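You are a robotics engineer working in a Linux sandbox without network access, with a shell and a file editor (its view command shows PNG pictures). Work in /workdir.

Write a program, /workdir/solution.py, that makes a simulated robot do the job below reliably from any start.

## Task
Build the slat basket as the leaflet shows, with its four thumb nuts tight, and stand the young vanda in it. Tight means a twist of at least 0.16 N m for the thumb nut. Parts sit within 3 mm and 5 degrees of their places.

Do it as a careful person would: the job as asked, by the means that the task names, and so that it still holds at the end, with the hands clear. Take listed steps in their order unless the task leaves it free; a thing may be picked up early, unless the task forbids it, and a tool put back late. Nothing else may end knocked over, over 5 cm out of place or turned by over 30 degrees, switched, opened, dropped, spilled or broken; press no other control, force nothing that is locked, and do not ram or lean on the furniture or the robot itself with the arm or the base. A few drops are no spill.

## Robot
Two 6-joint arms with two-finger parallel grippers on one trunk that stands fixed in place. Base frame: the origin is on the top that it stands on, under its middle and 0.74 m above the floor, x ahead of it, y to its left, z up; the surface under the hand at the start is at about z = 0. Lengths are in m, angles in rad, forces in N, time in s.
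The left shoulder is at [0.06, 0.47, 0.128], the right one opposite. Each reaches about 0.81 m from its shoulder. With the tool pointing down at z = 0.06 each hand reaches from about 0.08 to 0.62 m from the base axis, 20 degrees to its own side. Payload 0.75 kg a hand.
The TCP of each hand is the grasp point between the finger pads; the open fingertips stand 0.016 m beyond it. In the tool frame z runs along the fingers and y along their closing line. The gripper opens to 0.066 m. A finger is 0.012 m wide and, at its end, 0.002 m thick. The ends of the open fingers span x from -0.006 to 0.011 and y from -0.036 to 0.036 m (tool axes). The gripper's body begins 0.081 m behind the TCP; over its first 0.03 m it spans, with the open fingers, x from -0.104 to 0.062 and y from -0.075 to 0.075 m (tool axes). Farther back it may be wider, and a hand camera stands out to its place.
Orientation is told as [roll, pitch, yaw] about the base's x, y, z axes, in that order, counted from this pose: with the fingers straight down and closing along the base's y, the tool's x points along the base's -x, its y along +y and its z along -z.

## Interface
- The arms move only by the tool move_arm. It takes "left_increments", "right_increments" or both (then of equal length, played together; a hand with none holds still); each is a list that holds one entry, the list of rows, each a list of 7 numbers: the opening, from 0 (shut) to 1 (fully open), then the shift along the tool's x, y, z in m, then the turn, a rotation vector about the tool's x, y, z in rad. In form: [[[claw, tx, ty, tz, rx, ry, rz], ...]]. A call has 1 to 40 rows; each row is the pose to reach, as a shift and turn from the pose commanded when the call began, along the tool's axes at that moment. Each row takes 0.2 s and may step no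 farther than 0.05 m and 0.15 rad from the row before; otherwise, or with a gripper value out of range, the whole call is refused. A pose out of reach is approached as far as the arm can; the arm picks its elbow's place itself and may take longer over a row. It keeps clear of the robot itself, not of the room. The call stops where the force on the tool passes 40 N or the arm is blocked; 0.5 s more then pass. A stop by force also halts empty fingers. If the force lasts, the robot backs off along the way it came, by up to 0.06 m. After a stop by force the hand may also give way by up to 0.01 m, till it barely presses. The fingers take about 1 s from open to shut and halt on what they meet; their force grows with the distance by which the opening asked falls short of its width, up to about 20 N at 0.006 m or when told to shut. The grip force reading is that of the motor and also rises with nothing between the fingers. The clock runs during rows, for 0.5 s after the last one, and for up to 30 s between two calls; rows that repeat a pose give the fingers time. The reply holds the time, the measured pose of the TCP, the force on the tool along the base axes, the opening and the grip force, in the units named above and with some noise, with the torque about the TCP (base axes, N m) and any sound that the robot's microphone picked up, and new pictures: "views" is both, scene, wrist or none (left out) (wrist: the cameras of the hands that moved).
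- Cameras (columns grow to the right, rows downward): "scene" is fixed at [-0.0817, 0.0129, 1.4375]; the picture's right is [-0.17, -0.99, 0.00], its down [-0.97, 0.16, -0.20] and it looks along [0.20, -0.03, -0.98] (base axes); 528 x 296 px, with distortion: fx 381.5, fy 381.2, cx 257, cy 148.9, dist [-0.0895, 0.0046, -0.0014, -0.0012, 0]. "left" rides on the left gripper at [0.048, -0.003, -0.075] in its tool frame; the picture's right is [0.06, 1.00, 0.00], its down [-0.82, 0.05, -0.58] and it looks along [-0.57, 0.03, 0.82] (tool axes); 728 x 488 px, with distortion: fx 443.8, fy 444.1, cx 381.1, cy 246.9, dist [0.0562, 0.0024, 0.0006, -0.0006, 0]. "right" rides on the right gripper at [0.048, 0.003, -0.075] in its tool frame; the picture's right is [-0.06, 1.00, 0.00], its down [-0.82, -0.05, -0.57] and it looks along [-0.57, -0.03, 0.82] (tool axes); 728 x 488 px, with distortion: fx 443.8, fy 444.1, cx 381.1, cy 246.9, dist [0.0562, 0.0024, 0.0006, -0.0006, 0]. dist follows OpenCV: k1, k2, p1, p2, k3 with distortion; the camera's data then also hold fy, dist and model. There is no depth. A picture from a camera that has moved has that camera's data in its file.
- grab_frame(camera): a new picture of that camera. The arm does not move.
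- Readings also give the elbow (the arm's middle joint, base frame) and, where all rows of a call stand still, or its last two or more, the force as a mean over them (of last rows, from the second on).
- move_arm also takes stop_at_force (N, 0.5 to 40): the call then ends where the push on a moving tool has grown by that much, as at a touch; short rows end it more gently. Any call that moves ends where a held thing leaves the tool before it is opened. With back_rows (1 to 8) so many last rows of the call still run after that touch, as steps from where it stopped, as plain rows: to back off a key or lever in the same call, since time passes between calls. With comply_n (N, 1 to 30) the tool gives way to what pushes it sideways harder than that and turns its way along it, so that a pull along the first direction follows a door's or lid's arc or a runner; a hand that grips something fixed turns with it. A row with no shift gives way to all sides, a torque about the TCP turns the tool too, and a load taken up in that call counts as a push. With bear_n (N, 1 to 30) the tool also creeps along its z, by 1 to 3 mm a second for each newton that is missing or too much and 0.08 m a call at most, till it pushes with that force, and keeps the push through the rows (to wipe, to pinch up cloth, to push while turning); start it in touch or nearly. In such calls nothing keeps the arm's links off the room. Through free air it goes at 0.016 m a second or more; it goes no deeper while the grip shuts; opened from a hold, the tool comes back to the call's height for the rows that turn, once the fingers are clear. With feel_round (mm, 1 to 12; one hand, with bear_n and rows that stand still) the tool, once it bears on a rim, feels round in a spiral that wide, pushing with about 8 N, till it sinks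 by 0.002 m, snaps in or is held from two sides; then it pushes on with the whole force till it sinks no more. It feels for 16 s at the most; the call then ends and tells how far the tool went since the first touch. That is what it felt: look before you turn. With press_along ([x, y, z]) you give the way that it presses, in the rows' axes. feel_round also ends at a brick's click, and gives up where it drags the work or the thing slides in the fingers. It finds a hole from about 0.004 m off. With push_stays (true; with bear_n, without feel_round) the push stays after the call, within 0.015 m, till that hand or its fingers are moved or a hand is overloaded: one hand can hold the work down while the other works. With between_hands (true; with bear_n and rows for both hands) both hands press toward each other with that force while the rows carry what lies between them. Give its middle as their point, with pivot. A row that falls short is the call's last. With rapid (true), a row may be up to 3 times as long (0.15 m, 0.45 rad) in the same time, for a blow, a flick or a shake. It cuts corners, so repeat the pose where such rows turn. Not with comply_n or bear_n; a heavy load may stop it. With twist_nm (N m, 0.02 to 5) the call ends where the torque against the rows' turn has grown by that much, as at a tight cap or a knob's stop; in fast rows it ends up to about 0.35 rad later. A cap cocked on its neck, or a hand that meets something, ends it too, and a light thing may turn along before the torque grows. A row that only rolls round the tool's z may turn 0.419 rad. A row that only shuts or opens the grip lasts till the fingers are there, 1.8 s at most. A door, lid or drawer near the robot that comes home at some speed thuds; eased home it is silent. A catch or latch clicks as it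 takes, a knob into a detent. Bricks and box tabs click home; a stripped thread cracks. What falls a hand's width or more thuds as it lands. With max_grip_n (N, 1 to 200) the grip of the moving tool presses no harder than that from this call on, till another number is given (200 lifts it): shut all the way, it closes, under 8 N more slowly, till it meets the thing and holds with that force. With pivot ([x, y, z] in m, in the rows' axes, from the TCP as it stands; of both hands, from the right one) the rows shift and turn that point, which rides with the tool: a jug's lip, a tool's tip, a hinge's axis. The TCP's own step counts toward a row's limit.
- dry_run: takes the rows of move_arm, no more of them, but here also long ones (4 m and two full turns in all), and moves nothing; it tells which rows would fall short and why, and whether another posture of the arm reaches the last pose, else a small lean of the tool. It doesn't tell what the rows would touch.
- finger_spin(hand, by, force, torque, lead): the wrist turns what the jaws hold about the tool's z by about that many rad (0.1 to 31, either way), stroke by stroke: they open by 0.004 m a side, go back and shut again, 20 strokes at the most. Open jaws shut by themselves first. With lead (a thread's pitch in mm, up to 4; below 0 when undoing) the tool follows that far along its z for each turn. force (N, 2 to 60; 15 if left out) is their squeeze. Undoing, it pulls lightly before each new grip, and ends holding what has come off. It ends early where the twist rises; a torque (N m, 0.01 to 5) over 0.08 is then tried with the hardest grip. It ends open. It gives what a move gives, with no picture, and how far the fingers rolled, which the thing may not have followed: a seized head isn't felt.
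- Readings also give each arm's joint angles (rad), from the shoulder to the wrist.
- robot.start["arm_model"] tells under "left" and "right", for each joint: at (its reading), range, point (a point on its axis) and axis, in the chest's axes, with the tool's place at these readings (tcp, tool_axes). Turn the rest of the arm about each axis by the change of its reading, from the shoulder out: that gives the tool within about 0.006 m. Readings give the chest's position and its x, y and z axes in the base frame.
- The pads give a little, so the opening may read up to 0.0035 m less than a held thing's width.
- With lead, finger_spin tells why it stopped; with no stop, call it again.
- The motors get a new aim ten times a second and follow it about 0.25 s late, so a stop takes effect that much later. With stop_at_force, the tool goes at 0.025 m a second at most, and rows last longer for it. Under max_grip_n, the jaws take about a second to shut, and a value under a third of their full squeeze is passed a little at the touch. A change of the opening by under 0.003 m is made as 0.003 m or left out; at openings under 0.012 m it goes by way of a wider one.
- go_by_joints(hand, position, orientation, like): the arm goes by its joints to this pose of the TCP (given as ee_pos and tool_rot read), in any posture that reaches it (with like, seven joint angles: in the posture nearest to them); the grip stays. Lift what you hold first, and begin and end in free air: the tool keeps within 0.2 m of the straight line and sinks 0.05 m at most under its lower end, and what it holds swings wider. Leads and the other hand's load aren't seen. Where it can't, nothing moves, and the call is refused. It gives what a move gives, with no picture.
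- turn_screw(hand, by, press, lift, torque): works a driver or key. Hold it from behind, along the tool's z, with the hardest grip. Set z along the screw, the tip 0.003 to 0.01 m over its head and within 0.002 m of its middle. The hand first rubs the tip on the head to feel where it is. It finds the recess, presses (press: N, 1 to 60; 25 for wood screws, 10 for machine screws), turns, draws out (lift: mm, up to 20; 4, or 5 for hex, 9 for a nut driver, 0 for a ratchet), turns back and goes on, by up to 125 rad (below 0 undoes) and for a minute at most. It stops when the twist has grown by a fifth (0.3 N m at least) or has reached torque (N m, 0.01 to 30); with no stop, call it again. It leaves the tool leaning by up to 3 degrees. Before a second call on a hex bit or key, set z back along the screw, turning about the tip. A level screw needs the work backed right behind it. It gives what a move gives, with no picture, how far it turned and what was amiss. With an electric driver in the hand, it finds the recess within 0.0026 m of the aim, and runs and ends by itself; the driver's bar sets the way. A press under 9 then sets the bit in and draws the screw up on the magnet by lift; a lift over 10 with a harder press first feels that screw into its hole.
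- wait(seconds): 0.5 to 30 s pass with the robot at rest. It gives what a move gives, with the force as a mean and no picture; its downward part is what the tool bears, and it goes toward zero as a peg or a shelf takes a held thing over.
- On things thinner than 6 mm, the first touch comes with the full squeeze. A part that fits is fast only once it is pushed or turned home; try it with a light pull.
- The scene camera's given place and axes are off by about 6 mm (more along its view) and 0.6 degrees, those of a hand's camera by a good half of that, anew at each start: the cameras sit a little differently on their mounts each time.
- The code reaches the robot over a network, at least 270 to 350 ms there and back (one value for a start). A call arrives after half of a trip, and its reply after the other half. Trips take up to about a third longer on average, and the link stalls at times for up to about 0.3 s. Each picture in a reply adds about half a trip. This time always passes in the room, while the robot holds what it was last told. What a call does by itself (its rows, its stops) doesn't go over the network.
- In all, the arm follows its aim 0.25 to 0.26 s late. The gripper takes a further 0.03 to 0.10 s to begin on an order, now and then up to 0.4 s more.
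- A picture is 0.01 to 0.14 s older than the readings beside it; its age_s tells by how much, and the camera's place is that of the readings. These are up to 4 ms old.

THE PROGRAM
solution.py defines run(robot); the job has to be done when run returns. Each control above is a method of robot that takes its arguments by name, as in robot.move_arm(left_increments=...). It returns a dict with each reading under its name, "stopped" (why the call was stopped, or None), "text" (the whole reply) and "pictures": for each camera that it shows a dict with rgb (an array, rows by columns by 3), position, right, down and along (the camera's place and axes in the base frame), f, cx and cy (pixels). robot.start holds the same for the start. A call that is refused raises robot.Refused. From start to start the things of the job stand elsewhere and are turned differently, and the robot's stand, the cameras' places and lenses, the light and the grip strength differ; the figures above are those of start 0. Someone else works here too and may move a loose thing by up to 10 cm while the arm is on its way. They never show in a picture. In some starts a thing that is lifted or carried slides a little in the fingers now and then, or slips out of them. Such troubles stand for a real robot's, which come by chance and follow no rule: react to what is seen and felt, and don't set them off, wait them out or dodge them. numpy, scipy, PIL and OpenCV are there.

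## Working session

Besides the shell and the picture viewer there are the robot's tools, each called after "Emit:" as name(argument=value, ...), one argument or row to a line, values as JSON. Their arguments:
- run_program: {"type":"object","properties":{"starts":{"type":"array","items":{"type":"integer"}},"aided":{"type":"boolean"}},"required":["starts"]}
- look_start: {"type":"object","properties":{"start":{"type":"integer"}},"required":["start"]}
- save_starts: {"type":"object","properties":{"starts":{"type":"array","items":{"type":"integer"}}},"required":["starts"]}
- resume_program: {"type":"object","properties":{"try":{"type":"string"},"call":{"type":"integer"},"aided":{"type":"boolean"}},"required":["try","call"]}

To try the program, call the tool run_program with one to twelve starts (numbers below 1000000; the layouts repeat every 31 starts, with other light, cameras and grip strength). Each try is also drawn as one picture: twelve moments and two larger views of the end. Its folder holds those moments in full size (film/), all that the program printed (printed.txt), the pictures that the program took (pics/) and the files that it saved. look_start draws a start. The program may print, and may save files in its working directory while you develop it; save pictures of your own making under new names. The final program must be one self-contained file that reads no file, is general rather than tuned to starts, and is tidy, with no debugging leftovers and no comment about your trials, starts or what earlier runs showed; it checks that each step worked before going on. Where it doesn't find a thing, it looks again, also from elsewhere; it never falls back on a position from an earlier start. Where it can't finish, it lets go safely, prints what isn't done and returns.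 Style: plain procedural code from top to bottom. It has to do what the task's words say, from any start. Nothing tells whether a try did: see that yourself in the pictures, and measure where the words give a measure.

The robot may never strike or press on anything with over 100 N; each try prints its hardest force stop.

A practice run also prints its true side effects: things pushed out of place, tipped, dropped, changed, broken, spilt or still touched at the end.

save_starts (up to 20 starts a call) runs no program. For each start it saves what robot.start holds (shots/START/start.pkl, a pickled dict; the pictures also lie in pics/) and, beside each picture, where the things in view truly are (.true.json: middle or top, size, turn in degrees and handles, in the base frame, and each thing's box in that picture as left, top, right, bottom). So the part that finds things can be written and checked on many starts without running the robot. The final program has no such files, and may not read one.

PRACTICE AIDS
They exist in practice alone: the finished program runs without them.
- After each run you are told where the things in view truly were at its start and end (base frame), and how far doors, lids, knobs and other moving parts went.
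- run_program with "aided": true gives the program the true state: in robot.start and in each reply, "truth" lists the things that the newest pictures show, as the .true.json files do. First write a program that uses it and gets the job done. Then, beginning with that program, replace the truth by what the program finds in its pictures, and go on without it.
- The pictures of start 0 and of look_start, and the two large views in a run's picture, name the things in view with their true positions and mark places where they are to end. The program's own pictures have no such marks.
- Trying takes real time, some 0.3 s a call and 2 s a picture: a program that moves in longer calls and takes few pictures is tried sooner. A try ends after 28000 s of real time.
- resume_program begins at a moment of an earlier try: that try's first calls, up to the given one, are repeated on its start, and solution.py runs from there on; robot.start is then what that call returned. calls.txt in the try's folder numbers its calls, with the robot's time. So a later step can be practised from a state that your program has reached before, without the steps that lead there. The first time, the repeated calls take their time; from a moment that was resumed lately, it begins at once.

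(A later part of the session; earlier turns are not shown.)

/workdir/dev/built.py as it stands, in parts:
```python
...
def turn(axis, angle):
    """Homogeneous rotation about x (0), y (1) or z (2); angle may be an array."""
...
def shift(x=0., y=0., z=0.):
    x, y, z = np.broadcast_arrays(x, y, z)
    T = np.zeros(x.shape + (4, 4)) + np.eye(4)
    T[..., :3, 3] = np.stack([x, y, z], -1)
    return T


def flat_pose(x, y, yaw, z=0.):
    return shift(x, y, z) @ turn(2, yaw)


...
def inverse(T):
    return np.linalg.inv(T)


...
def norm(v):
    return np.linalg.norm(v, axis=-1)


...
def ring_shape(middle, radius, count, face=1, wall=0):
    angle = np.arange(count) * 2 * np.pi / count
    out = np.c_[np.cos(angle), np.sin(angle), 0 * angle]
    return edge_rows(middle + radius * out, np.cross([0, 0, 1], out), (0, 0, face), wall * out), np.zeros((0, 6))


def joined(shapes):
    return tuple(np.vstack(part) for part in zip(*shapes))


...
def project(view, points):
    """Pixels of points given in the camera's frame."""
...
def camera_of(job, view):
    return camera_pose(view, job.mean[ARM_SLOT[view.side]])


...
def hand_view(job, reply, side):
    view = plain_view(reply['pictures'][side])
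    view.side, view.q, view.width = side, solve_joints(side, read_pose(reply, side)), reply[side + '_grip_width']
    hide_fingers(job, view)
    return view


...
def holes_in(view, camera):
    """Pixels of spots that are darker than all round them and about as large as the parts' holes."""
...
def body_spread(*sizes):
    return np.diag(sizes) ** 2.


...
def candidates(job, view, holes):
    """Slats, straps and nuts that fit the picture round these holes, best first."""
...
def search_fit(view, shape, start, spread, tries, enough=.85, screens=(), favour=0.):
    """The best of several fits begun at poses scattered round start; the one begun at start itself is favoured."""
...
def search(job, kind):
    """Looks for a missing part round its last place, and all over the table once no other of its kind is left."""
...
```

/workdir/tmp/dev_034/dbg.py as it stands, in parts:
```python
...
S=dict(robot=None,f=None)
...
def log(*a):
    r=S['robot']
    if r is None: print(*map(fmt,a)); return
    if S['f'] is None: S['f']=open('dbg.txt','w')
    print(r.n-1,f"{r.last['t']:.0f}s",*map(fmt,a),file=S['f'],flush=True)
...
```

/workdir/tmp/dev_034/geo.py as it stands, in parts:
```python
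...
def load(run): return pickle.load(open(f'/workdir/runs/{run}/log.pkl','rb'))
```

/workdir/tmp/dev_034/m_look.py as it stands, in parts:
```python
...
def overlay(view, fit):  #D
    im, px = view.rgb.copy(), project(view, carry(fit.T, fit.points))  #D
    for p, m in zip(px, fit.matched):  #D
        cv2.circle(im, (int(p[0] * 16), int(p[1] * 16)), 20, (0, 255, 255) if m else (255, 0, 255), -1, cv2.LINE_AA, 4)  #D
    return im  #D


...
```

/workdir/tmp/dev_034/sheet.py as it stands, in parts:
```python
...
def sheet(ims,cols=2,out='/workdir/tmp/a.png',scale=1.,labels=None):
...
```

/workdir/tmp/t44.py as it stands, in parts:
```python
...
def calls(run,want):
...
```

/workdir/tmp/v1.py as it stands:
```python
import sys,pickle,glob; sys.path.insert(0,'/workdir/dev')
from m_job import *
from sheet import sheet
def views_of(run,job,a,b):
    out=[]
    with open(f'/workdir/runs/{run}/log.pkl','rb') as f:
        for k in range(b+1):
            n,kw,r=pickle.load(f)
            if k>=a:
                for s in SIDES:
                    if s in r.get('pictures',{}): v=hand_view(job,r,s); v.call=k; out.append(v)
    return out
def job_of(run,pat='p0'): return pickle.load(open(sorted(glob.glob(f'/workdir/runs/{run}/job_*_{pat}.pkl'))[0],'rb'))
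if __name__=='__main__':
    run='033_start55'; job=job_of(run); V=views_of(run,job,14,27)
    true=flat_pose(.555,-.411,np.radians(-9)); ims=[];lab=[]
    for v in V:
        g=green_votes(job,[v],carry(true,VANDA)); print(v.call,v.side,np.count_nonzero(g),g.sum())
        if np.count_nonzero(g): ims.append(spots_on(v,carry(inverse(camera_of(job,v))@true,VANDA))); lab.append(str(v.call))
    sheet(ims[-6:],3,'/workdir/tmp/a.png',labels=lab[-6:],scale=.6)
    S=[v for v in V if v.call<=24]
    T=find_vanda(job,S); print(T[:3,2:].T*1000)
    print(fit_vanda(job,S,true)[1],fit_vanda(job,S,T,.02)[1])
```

```bash
cd /workdir && cat > tmp/u3.py <<'E'
import sys,re; sys.path.insert(0,'/workdir/tmp')
from v1 import *
np.set_printoptions(precision=2,suppress=True,linewidth=170)
FLIP=shift(z=NUT_TALL)@turn(1,np.pi)
def boss(r=.004): return joined([ring_shape((0,0,0),r,24,-1),ring_shape((0,0,0),.0072,24,-1),ring_shape((0,0,.003),.0113,32,-1),(np.zeros((0,13)),np.array([[0,0,.002,.0054,.0054,.002]]))])
def test(job,v,tag,r=.004):
    cam=camera_of(job,v); c=[f for k,f in candidates(job,v,holes_in(v,cam)) if k=='nut']
    if not c: print(tag,'no candidate'); return
    f=min(c,key=lambda f:norm(f.T[:3,3]))
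    T=cam@f.T; T0=flat_pose(T[0,3],T[1,3],0)
    g=search_fit(v,boss(r),f.T@shift(z=.003)@FLIP,body_spread(.001,.001,.002,.01,.01,.01),4)
    print(tag,'up %.2f'%f.support,T[2,3].round(4),'flip %.2f'%g.support,(cam@g.T)[2,3].round(4),'dist',norm(f.T[:3,3]).round(3))
    return g
if __name__=='__main__':
  run='034_start75'; job=job_of(run,'p17'); V={v.call:v for v in views_of(run,job,500,560)}
  for r in (.0036,.0038,.004,.0042): g=test(job,V[531],f'531 {r}',r)
  test(job,V[529],'529')
  import glob
  for d in sorted(glob.glob('runs/034_start*'))+sorted(glob.glob('runs/029_start*'))[:6]:
    run=d[5:]; calls=[int(l.split()[0]) for l in open(d+'/dbg.txt') if re.search(r' take \w+ nut \d+ True',l)]
    if not calls: continue
    job=job_of(run,'p14')
    with open(d+'/log.pkl','rb') as f:
        for k in range(max(calls)+1):
            n,kw,r=pickle.load(f)
            if k in calls[:]:
                for s in r['pictures']: test(job,hand_view(job,r,s),f'{run} {k}')
E
timeout 570 python3 tmp/u3.py 2>&1 | cut -c1-100 | awk 'NR<=5{print;next}{print | "sort -k7 -n | tail -22"}'
```

```text
531 0.0036 up 0.86 -0.0016 flip 0.85 0.0136 dist 0.134
531 0.0038 up 0.86 -0.0016 flip 0.85 0.0132 dist 0.134
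531 0.004 up 0.86 -0.0016 flip 0.69 0.0126 dist 0.134
531 0.0042 up 0.86 -0.0016 flip 0.56 0.0125 dist 0.134
529 up 0.89 -0.0003 flip 0.65 0.014 dist 0.331
029_start49 323 up 1.00 0.0005 flip 0.50 0.0155 dist 0.15
034_start58 323 up 1.00 0.0005 flip 0.50 0.0157 dist 0.142
034_start67 354 up 1.00 0.0004 flip 0.50 0.0154 dist 0.145
034_start68 565 up 1.00 0.0004 flip 0.50 0.016 dist 0.142
034_start69 405 up 1.00 0.0009 flip 0.50 0.016 dist 0.151
034_start69 554 up 1.00 0.0008 flip 0.50 0.0158 dist 0.148
034_start85 371 up 1.00 0.0012 flip 0.50 0.0162 dist 0.142
034_start88 565 up 1.00 0.0003 flip 0.50 0.0151 dist 0.151
034_start67 538 up 1.00 -0.0002 flip 0.51 0.015 dist 0.143
034_start87 364 up 1.00 0.0007 flip 0.51 0.016 dist 0.153
034_start88 506 up 1.00 0.0007 flip 0.51 0.0161 dist 0.143
034_start59 342 up 1.00 0.0007 flip 0.53 0.0162 dist 0.154
034_start60 562 up 1.00 0.0011 flip 0.53 0.0162 dist 0.148
034_start67 551 up 1.00 -0.001 flip 0.53 0.0141 dist 0.144
034_start69 464 up 1.00 0.0014 flip 0.53 0.0169 dist 0.147
034_start87 514 up 1.00 0.0005 flip 0.53 0.016 dist 0.154
034_start59 543 up 1.00 0.0011 flip 0.54 0.0162 dist 0.159
029_start47 511 up 1.00 0.0012 flip 0.55 0.0159 dist 0.135
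034_start61 325 up 1.00 0.0005 flip 0.55 0.016 dist 0.146
034_start69 343 up 1.00 0.0008 flip 0.56 0.0157 dist 0.15
029_start48 469 up 1.00 0.0015 flip 0.57 0.0167 dist 0.146
034_start75 531 up 0.86 -0.0017 flip 0.69 0.0125 dist 0.134
```

```bash
cd /workdir && cat tmp/v3.py; cat dev/lab.py; cat > tmp/u4.py <<'E'
import sys,re; sys.path.insert(0,'/workdir/tmp')
from v1 import *
np.set_printoptions(precision=2,suppress=True,linewidth=170)
FLIP=shift(z=NUT_TALL)@turn(1,np.pi)
W=(joined([WHOLE_NUT,ring_shape((0,0,0),.0037,28,-1),ring_shape((0,0,NUT_TALL),.0025,20)]))
def test(job,v,tag):
    cam=camera_of(job,v); c=[f for k,f in candidates(job,v,holes_in(v,cam)) if k=='nut']
    if not c: print(tag,'no candidate'); return
    f=min(c,key=lambda f:norm(f.T[:3,3])); T=cam@f.T; S=inverse(cam)@flat_pose(T[0,3],T[1,3],0)
    a,g=[search_fit(v,W,S@F,body_spread(.002,.002,.002,.02,.02,.02),6) for F in (np.eye(4),FLIP)]
    print(tag,'diff %.2f up %.2f'%(g.support-a.support,a.support),a.count,(cam@a.T)[2,3].round(4),'flip %.2f'%g.support,g.count,(cam@g.T)[2,3].round(4),'dist',norm(f.T[:3,3]).round(3))
    return a,g
if __name__=='__main__':
  run='034_start75'; job=job_of(run,'p17'); V={v.call:v for v in views_of(run,job,500,560)}
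  ims=[]
  for k in (517,531,529):
    for f in test(job,V[k],f'x {k}'):
        c=project(V[k],f.T[None,:3,3])[0].astype(int); im=overlay(V[k],f); ims.append(cv2.resize(im[max(c[1]-70,0):c[1]+70,c[0]-70:c[0]+70],(420,420)))
  sheet(ims,3,'/workdir/tmp/a.png')
  import glob
  for d in sorted(glob.glob('runs/034_start*')):
    run=d[5:]; calls=[int(l.split()[0]) for l in open(d+'/dbg.txt') if re.search(r' take \w+ nut \d+ True',l)]
    if not calls: continue
    job=job_of(run,'p14')
    with open(d+'/log.pkl','rb') as f:
        for k in range(max(calls)+1):
            n,kw,r=pickle.load(f)
            if k in calls[:]:
                for s in r['pictures']: test(job,hand_view(job,r,s),f'{run} {k}')
E
timeout 570 python3 tmp/u4.py > tmp/u4.txt 2>&1; head -3 tmp/u4.txt; tail -n +4 tmp/u4.txt | sort -k4 -g | tail -8;  tail -n +4 tmp/u4.txt | sort -k6 -g | head -4
```

```text
import sys; sys.path.insert(0,'/workdir/tmp')
from v1 import *
import cv2
ims=[]
for run,calls,p,yaw in (('033_start56',(69,70,71,73,76,78),(.2195,-.126),.12),('033_start105',(98,99,100,102,104),(.206,-.027),.2)):
  job=job_of(run)
  for v in [v for v in views_of(run,job,calls[0],calls[-1]) if v.call in calls]:
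    wide,tall=HALF_SECTION['nut']
    starts=both_ways(flat_pose(*p,yaw))@shift(z=wide)@turn(0,-np.pi/2)@shift(z=-tall)
    back=inverse(camera_of(job,v))
    fits=[search_fit(v,STRAY_SHAPES['nut'],back@T,body_spread(.003,.003,.003,.04,.03,.03),14) for T in starts]
    print(v.call,[f and (f.count,round(f.support,2),(inverse(back)@f.T)[:3,3]*1000) for f in fits])
    f=max(filter(None,fits),key=lambda f:f.support,default=None)
    if f:
        c=project(v,carry(f.T,[[0,0,.006]]))[0]; h=int(.02*444/f.T[2,3]); s=150/h
        im=cv2.warpAffine(v.rgb,np.array([[s,0,150-s*c[0]],[0,s,150-s*c[1]]]),(300,300),flags=cv2.INTER_CUBIC)
        for q,m in zip((project(v,carry(f.T,f.points))-c)*s+150,f.matched): cv2.circle(im,(int(q[0]),int(q[1])),1,(0,255,255) if m else (255,0,255),-1)
        ims.append(im)
sheet(ims,5,'/workdir/tmp/a.png',scale=1)
from m_job import *
import dbg,exp,m_nut,m_move,m_part,m_job,rec
from rec import Rec
WORD={'pale':'slat','dark':'slat','strap':'strap','nut':'nut','vanda':'vanda'}
def truth(job,kind,place,r=.16):
    T=job.robot.last.get('truth') or []
    T=T+(job.robot.grab_frame(camera='scene').get('truth') or [])
    T={(t['name'][:6],round(t['centre'][0],2)):t for t in T if WORD[kind] in t['name'] and norm(np.array(t['centre'][:2])-place)<r}
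    return [(n,np.array(t['centre'])*1000,t['yaw'],t['tilt']) for n,t in T.items()]
def topple(job,kind,roll_,z):
    things=[t for t in job.things if t.kind==kind and not on_side(job,t)]
    plan=plan_move(job,things,last_seat(things[0]),job)
    if not plan or not take(job,plan): put_aside(job,plan.arm) if plan else 0; return False
    arm=plan.arm
    spots=free_spots(job,'strap'); spots=(spots[:,None]@turns_of(kind)).reshape(-1,4,4)
    rest=shift(z=z)@(turn(0,roll_) if kind!='vanda' else turn(1,roll_))
    T=spots@rest@inverse(arm.load.pose)
    cost=strain(job,arm,T,(0,.03),.04,gap=.012)+np.linspace(0,2,len(T)); k=np.argmin(cost)
    log('TOPPLE',kind,cost[k],spots[k,:2,3]*1000)
    if not np.isfinite(cost[k]) or not travel(job,arm,joints_for(job,arm.side,T[k])): put_aside(job,arm); return False
    set_opening(job,arm,.04); arm.load=None; job.last_place[kind]=spots[k,:2,3]
    straight(job,arm,shift(z=.04)@tool_pose(job,arm)@shift(z=-.03))
    return True
def run(robot):
    rec.LIMIT[0]=2000
    robot=Rec(robot); dbg.S['robot']=robot
    job=begin(robot)
    if not meet_base(job): log('NO BASE'); return
    survey(job); checkpoint(job,'p0')
    for kind,tries in (('strap',[(1.1,.06),(1.3,.075)]),('nut',[(1.3,.065),(1.45,.08),(1.15,.05)]),('pale',[(1.1,.055),(1.4,.075),(1.25,.065)]),('vanda',[(1.,.04)])):
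        for a,z in tries:
            if not any(t.kind==kind and not on_side(job,t) for t in job.things) or not topple(job,kind,a,z): continue
            place=job.last_place[kind]
            search(job,kind)
            log('AFTER DROP',kind,'missing',missing(job),truth(job,kind,place))
            lying=lambda: [t for t in job.things if t.kind==kind and on_side(job,t)]
            if not lying() and kind not in missing(job): continue
            checkpoint(job,'lying'+kind)
            for k in range(3):
                if kind in missing(job): search(job,kind)
                if not lying(): break
                log('LYING',[pose_of(job,t)[:3,2:].T*1000 for t in lying()])
                move_part(job,lying(),last_seat(lying()[0]),job)
                for arm in job.arms.values(): put_aside(job,arm)
                t=job.things[-1]; place=pose_of(job,t)[:2,3]
                if t.kind==kind and kind!='vanda':
                    arm=nearest_arm(job,place)
                    look_at(job,arm,carry(pose_of(job,t),BALLS[kind][:,:3]),.25); ok=sighted(job,arm.view,t); picture('after',arm.view.rgb)
                    if not ok: drop_thing(job,t)
                log('AFTER RIGHTING',kind,'missing',missing(job),place*1000,pose_of(job,t)[:2,3]*1000,truth(job,kind,place,.08))
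            break
    for arm in job.arms.values(): put_aside(job,arm); park(job,arm)
x 517 diff -0.40 up 0.89 73 0.001 flip 0.49 109 0.0162 dist 0.133
x 531 diff 0.01 up 0.75 73 -0.0017 flip 0.76 109 0.0136 dist 0.134
x 529 diff -0.03 up 0.75 75 -0.0004 flip 0.72 109 0.0082 dist 0.331
034_start85 426 diff -0.40 up 0.91 74 0.0013 flip 0.50 109 0.0164 dist 0.144
034_start87 514 diff -0.40 up 0.92 74 0.0002 flip 0.52 109 0.0155 dist 0.154
034_start60 562 diff -0.39 up 0.96 73 0.0012 flip 0.57 109 0.0163 dist 0.148
034_start67 354 diff -0.39 up 0.92 73 0.0005 flip 0.53 108 0.0155 dist 0.145
034_start59 342 diff -0.38 up 0.93 74 0.0008 flip 0.55 109 0.0157 dist 0.154
034_start59 464 diff -0.38 up 0.89 74 0.0014 flip 0.51 110 0.0166 dist 0.147
034_start61 325 diff -0.36 up 0.90 73 0.0005 flip 0.55 108 0.0156 dist 0.146
034_start75 531 diff 0.02 up 0.74 73 -0.0018 flip 0.76 109 0.0134 dist 0.134
034_start75 531 diff 0.02 up 0.74 73 -0.0018 flip 0.76 109 0.0134 dist 0.134
034_start58 529 diff -0.46 up 0.89 73 0.0001 flip 0.44 108 0.0153 dist 0.142
034_start59 464 diff -0.38 up 0.89 74 0.0014 flip 0.51 110 0.0166 dist 0.147
034_start75 517 diff -0.40 up 0.89 73 0.001 flip 0.49 109 0.0161 dist 0.133
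```

View /workdir/tmp/a.png

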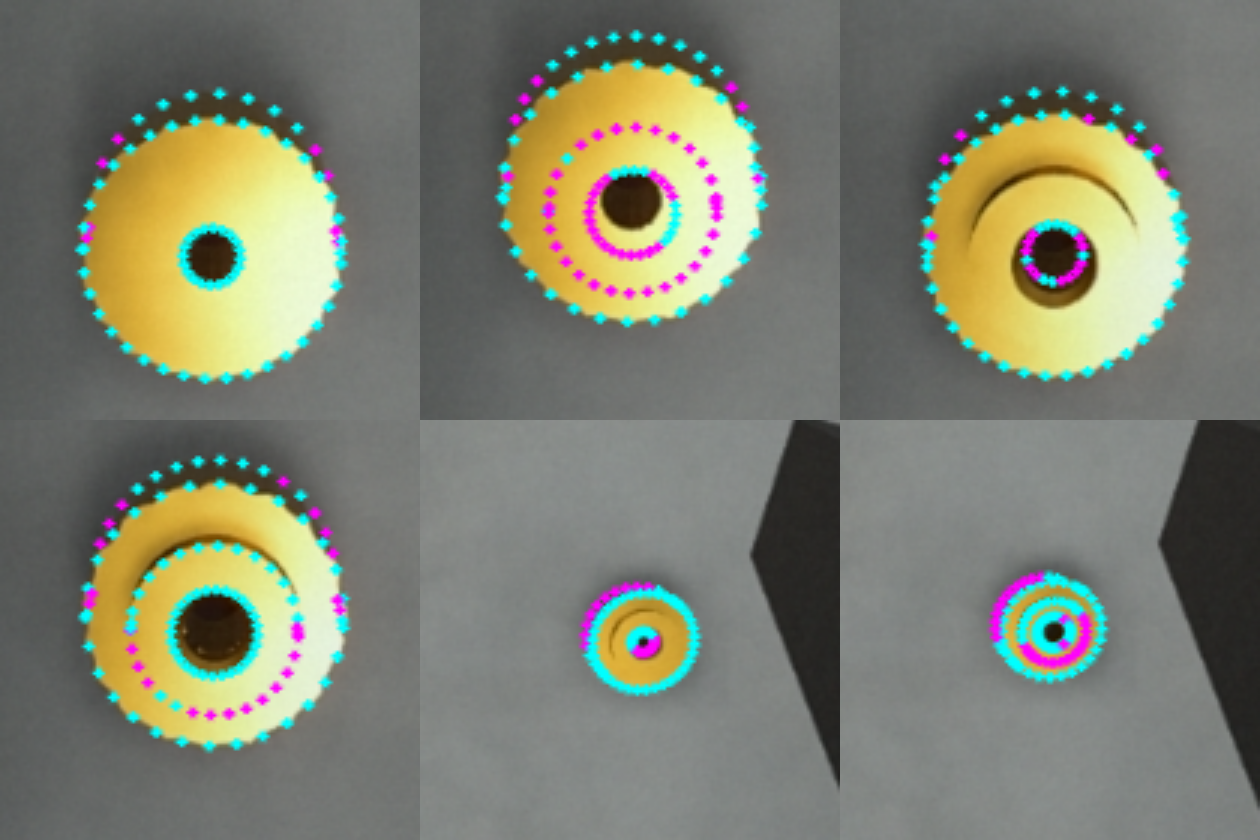

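```bash
cd /workdir && cat tmp/ed.py; grep -n "on_side\|rest\[" dev/m_*.py | cut -c1-110; cat dev/m_rods.py
```

```text
def sub(f,a,b):
    s=open(f).read(); assert s.count(a)==1,(f,a,s.count(a)); open(f,'w').write(s.replace(a,b))
def between(f,a,b,new):
    s=open(f).read(); i=s.index(a); j=s.index(b,i) if b else len(s); open(f,'w').write(s[:i]+new+s[j:])
F,L,P,N,J,M,R,PL,E,SH=['/workdir/dev/m_%s.py'%n for n in 'find look part nut job move rods plan est shape'.split()]
dev/m_part.py:39:def on_side(job, thing):
dev/m_part.py:46:    if not on_side(job, thing):
dev/m_part.py:70:    return shift(0, *np.array([-.022, .004]) * rest[1, 2]) @ rest
dev/m_part.py:120:        for thing in [thing for thing in job.things if thing.kind == kind and thing.tries < 
dev/m_part.py:141:            cost = cost[:, None] + np.max([taking_costs(job, arm, spot, kind, T @ loose) for
dev/m_part.py:174:        return green[:len(STEM) if on_side(job, thing) else None].sum() > 0
dev/m_part.py:209:    width = 2 * HALF_SECTION[kind][1] if kind != 'vanda' and on_side(job, thing) else GRIP_W
dev/m_part.py:247:    if not still_held(job, arm) or arm.load.kind == 'vanda' or arm.load.rest[1, 2]:
dev/m_part.py:272:    if arm.load.rest[1, 2]:
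from m_part import *

# ---------------------------------------------------------------- threading a part onto the rods

def holes_of(kind):
    return HOLES[:1] * 0 if kind == 'nut' else HOLES


def shoulder_lever(job, arm):
    return norm((tool_pose(job, arm) @ arm.load.pose)[:2, 3] - SHOULDER[arm.side][:2])


def seat_joints(job, arm, seat, z):
    return joints_for(job, arm.side, shift(z=z - seat[2, 3]) @ pose_of(job, job.base) @ seat @ inverse(arm.load.pose))


def aim_errors(job, arm, seat, q):
    """How the holes miss the rods and how the part is tilted, once the shoulder alone has lowered it to their tips."""
    for _ in range(2):
        T = true_pose(job, arm.side, q) @ arm.load.pose
        q = q + [0, (T[2, 3] - ROD_TOP) / shoulder_lever(job, arm), 0, 0, 0, 0]
    T, holes = true_pose(job, arm.side, q) @ arm.load.pose, holes_of(arm.load.kind)
    return (carry(T, holes) - carry(pose_of(job, job.base) @ seat, holes))[:, :2].ravel(), T[:2, 2]


def aim(job, arm, seat, tolerance):
    """Trims the joints till the holes are over the rods, with the wrist alone where that tilts the part little."""
    for _ in range(9):
        miss, tilt = aim_errors(job, arm, seat, arm.q)
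        log('  aim', miss * 1000, np.degrees(tilt))  #D
        if norm(miss.reshape(-1, 2)).max() < tolerance and norm(tilt) < .03:
            return True
        slopes = [np.concatenate(aim_errors(job, arm, seat, arm.q + d)) - np.r_[miss, tilt] for d in np.eye(6) * 1e-4]
        scale = np.r_[np.full(len(miss), .0002), .012, .012]
        J, error = np.transpose(slopes) * 1e4 / scale[:, None], np.r_[miss, tilt] / scale
        for joints in ([3, 4, 5], [0, 2, 3, 4, 5]):
            change, A = np.zeros(6), J[:, joints]
            change[joints] = -np.linalg.solve(A.T @ A + np.eye(len(joints)) / .04 ** 2, A.T @ error)
            if norm(error + J @ change) < 2:
                break
        change[np.abs(change) < .0008] = 0
        lift = (tool_pose(job, arm) - true_pose(job, arm.side, arm.q + change))[2, 3]
        change[1] = -lift / shoulder_lever(job, arm) * (lift > .002)
        before = arm.q  #D
        if not nudge(job, arm, change):
            return False
        log('    change', change * 1000, 'got', (arm.q - before) * 1000)  #D
    return False


def load_height(job, arm):
    """The height of the held part's underside at its higher hole."""
    return carry(tool_pose(job, arm) @ arm.load.pose, holes_of(arm.load.kind))[:, 2].max()


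def basket_in_place(job, arm):
    """Measures the basket past the held part, in the hand's latest picture; false if it isn't there."""
    held = inverse(camera_mount(arm.side, job.mean[ARM_SLOT[arm.side]])) @ arm.load.pose
    support = locate_basket(job, arm.view, [(SHAPES[arm.load.kind][1] + [0, 0, 0, .003, .003, .003], held)], .005)
    return support is None or support > .45


def hover_over(job, arm, seat):
    """Brings the held part level over the rods and measures it and the basket there."""
    for _ in range(3):
        q = seat_joints(job, arm, seat, ROD_TOP)
        q[1] -= .014 / norm(forward(arm.side, q)[:2, 3] - SHOULDER[arm.side][:2])
        if joint_room(q) < 0 or not travel(job, arm, q, True) or not check_load(job, arm):
            return False
        if norm((tool_pose(job, arm) @ arm.load.pose)[:2, 2]) < .1:
            return basket_in_place(job, arm)
    return False


def sink_to(job, arm, z):
    """Lowers the held part by the shoulder alone, making up once or twice for what friction holds back."""
    for _ in range(3):
        gap = (tool_pose(job, arm) @ arm.load.pose)[2, 3] - z
        if gap > .002:
            before = arm.q[1]  #D
            nudge(job, arm, np.array([0, min(gap, .06 if _ == 0 else .004) / shoulder_lever(job, arm), 0, 0, 0, 0]), int(gap / .004) + 1)
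            log('  sink', gap * 1000, 'got', (arm.q[1] - before) * shoulder_lever(job, arm) * 1000, 'lead', (arm.command - arm.q) * 1000, arm.force)  #D
    take_picture(job, arm)


def engage(job, arm, seat, depth):
    """Lowers the held part that far over the rods' tips, and tries again if it stands on them or has missed them."""
    for _ in range(4):
        job.base_known = False
        if not hover_over(job, arm, seat):
            return False
        aim(job, arm, seat, .0006)
        sink_to(job, arm, ROD_TOP - depth)
        base_may_have_moved(job, .0007)
        held = check_load(job, arm) and basket_in_place(job, arm)
        held and log('engage', (load_height(job, arm) - ROD_TOP) * 1000, aim_errors(job, arm, seat, arm.q)[0] * 1000, arm.force)  #D
        if held and load_height(job, arm) < ROD_TOP - .003 and np.abs(aim_errors(job, arm, seat, arm.q)[0]).max() < .0045:
            return True
        straight(job, arm, shift(z=.025) @ tool_pose(job, arm))
        if not arm.load:
            break
    return False


def thread_on(job, arm, seat, drop):
    """Lowers the held slat or strap down the rods to its seat and lets go."""
    if not engage(job, arm, seat, .009):
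        return False
    for _ in range(2):
        z = (tool_pose(job, arm) @ arm.load.pose)[2, 3]
        if z > seat[2, 3] + drop + .002:
            follow(job, arm, [seat_joints(job, arm, seat, z) for z in np.linspace(z, seat[2, 3] + drop, 6)[1:]], .007, free=False)
    log('seated', (load_height(job, arm) - seat[2, 3] - drop) * 1000, (tool_pose(job, arm) @ arm.load.pose - pose_of(job, job.base) @ seat)[:2, 3] * 1000, arm.force)  #D
    let_go(job, arm, ROD_TOP + .025 - seat[2, 3] + .03 * (arm.load.kind == 'strap'))
    base_may_have_moved(job, .002)
    return True


def find_on_rods(job, arm, kind, seat):
    """The pose, in the base's frame, in which new pictures show the part on or over its seat; None if they don't."""
    poses, rise = [], ROD_TOP - seat[2, 3]
    spread = body_spread(.0005, .0005, .003, .003, .003, .003) if kind == 'nut' else body_spread(.001, .001, .002, .01, .02, .01)
    while len(poses) < 3 and check_basket(job, arm, carry(seat, SHAPES[kind][0][::2 if kind == 'nut' else 8, :3]), poses):
        poses.append(tool_pose(job, arm))
        T = inverse(camera_of(job, arm.view)) @ pose_of(job, job.base)
        lifts = [(0, 0)] + [(a, b) for a in np.linspace(0, rise, 4) for b in np.linspace(0, rise, 4) if len(poses) > 1 and abs(a - b) < .06 * (kind != 'nut') + .001]
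        starts = [T @ seat @ shift(z=(a + b) / 2) @ turn(1, np.arctan2(a - b, 2 * PITCH)) for a, b in lifts]
        fits = [fit_edges(arm.view, SHAPES[kind], start, spread, [(basket_shape(job)[1], T)], reach=10) for start in starts]
        fit = max(filter(None, fits), key=lambda fit: fit.support + .1 * (fit is fits[0]), default=None)
        log('verify', *(fit and (fit.count, fit.support, pose_twist(inverse(T @ seat) @ fit.T) * 1000) or ()), 'base', job.mean[job.base.slot] * 1000)  #D
        fit and picture('verify', overlay(arm.view, fit))  #D
        if fit and fit.support > .7 and (kind != 'strap' or looks_like(job, arm.view, fit.T, kind)) and (len(poses) > 1 or on_seat(kind, inverse(T) @ fit.T, seat)):
            return inverse(T) @ fit.T
    return None


def on_seat(kind, T, seat):
    return T is not None and (carry(T, holes_of(kind))[:, 2] - seat[2, 3]).max() < .0028


def set_bar(job, plan):
    """Threads the held slat or strap on; one that is left hanging on the rods is entered as a stray."""
    kind = plan.arm.load.kind
    if not thread_on(job, plan.arm, plan.seat, plan.drop):
        return False
    T = find_on_rods(job, plan.arm, kind, plan.seat)
    if T is not None and not on_seat(kind, T, plan.seat):
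        add_thing(job, kind, pose_of(job, job.base) @ T, stray=True)
    return on_seat(kind, T, plan.seat)
```

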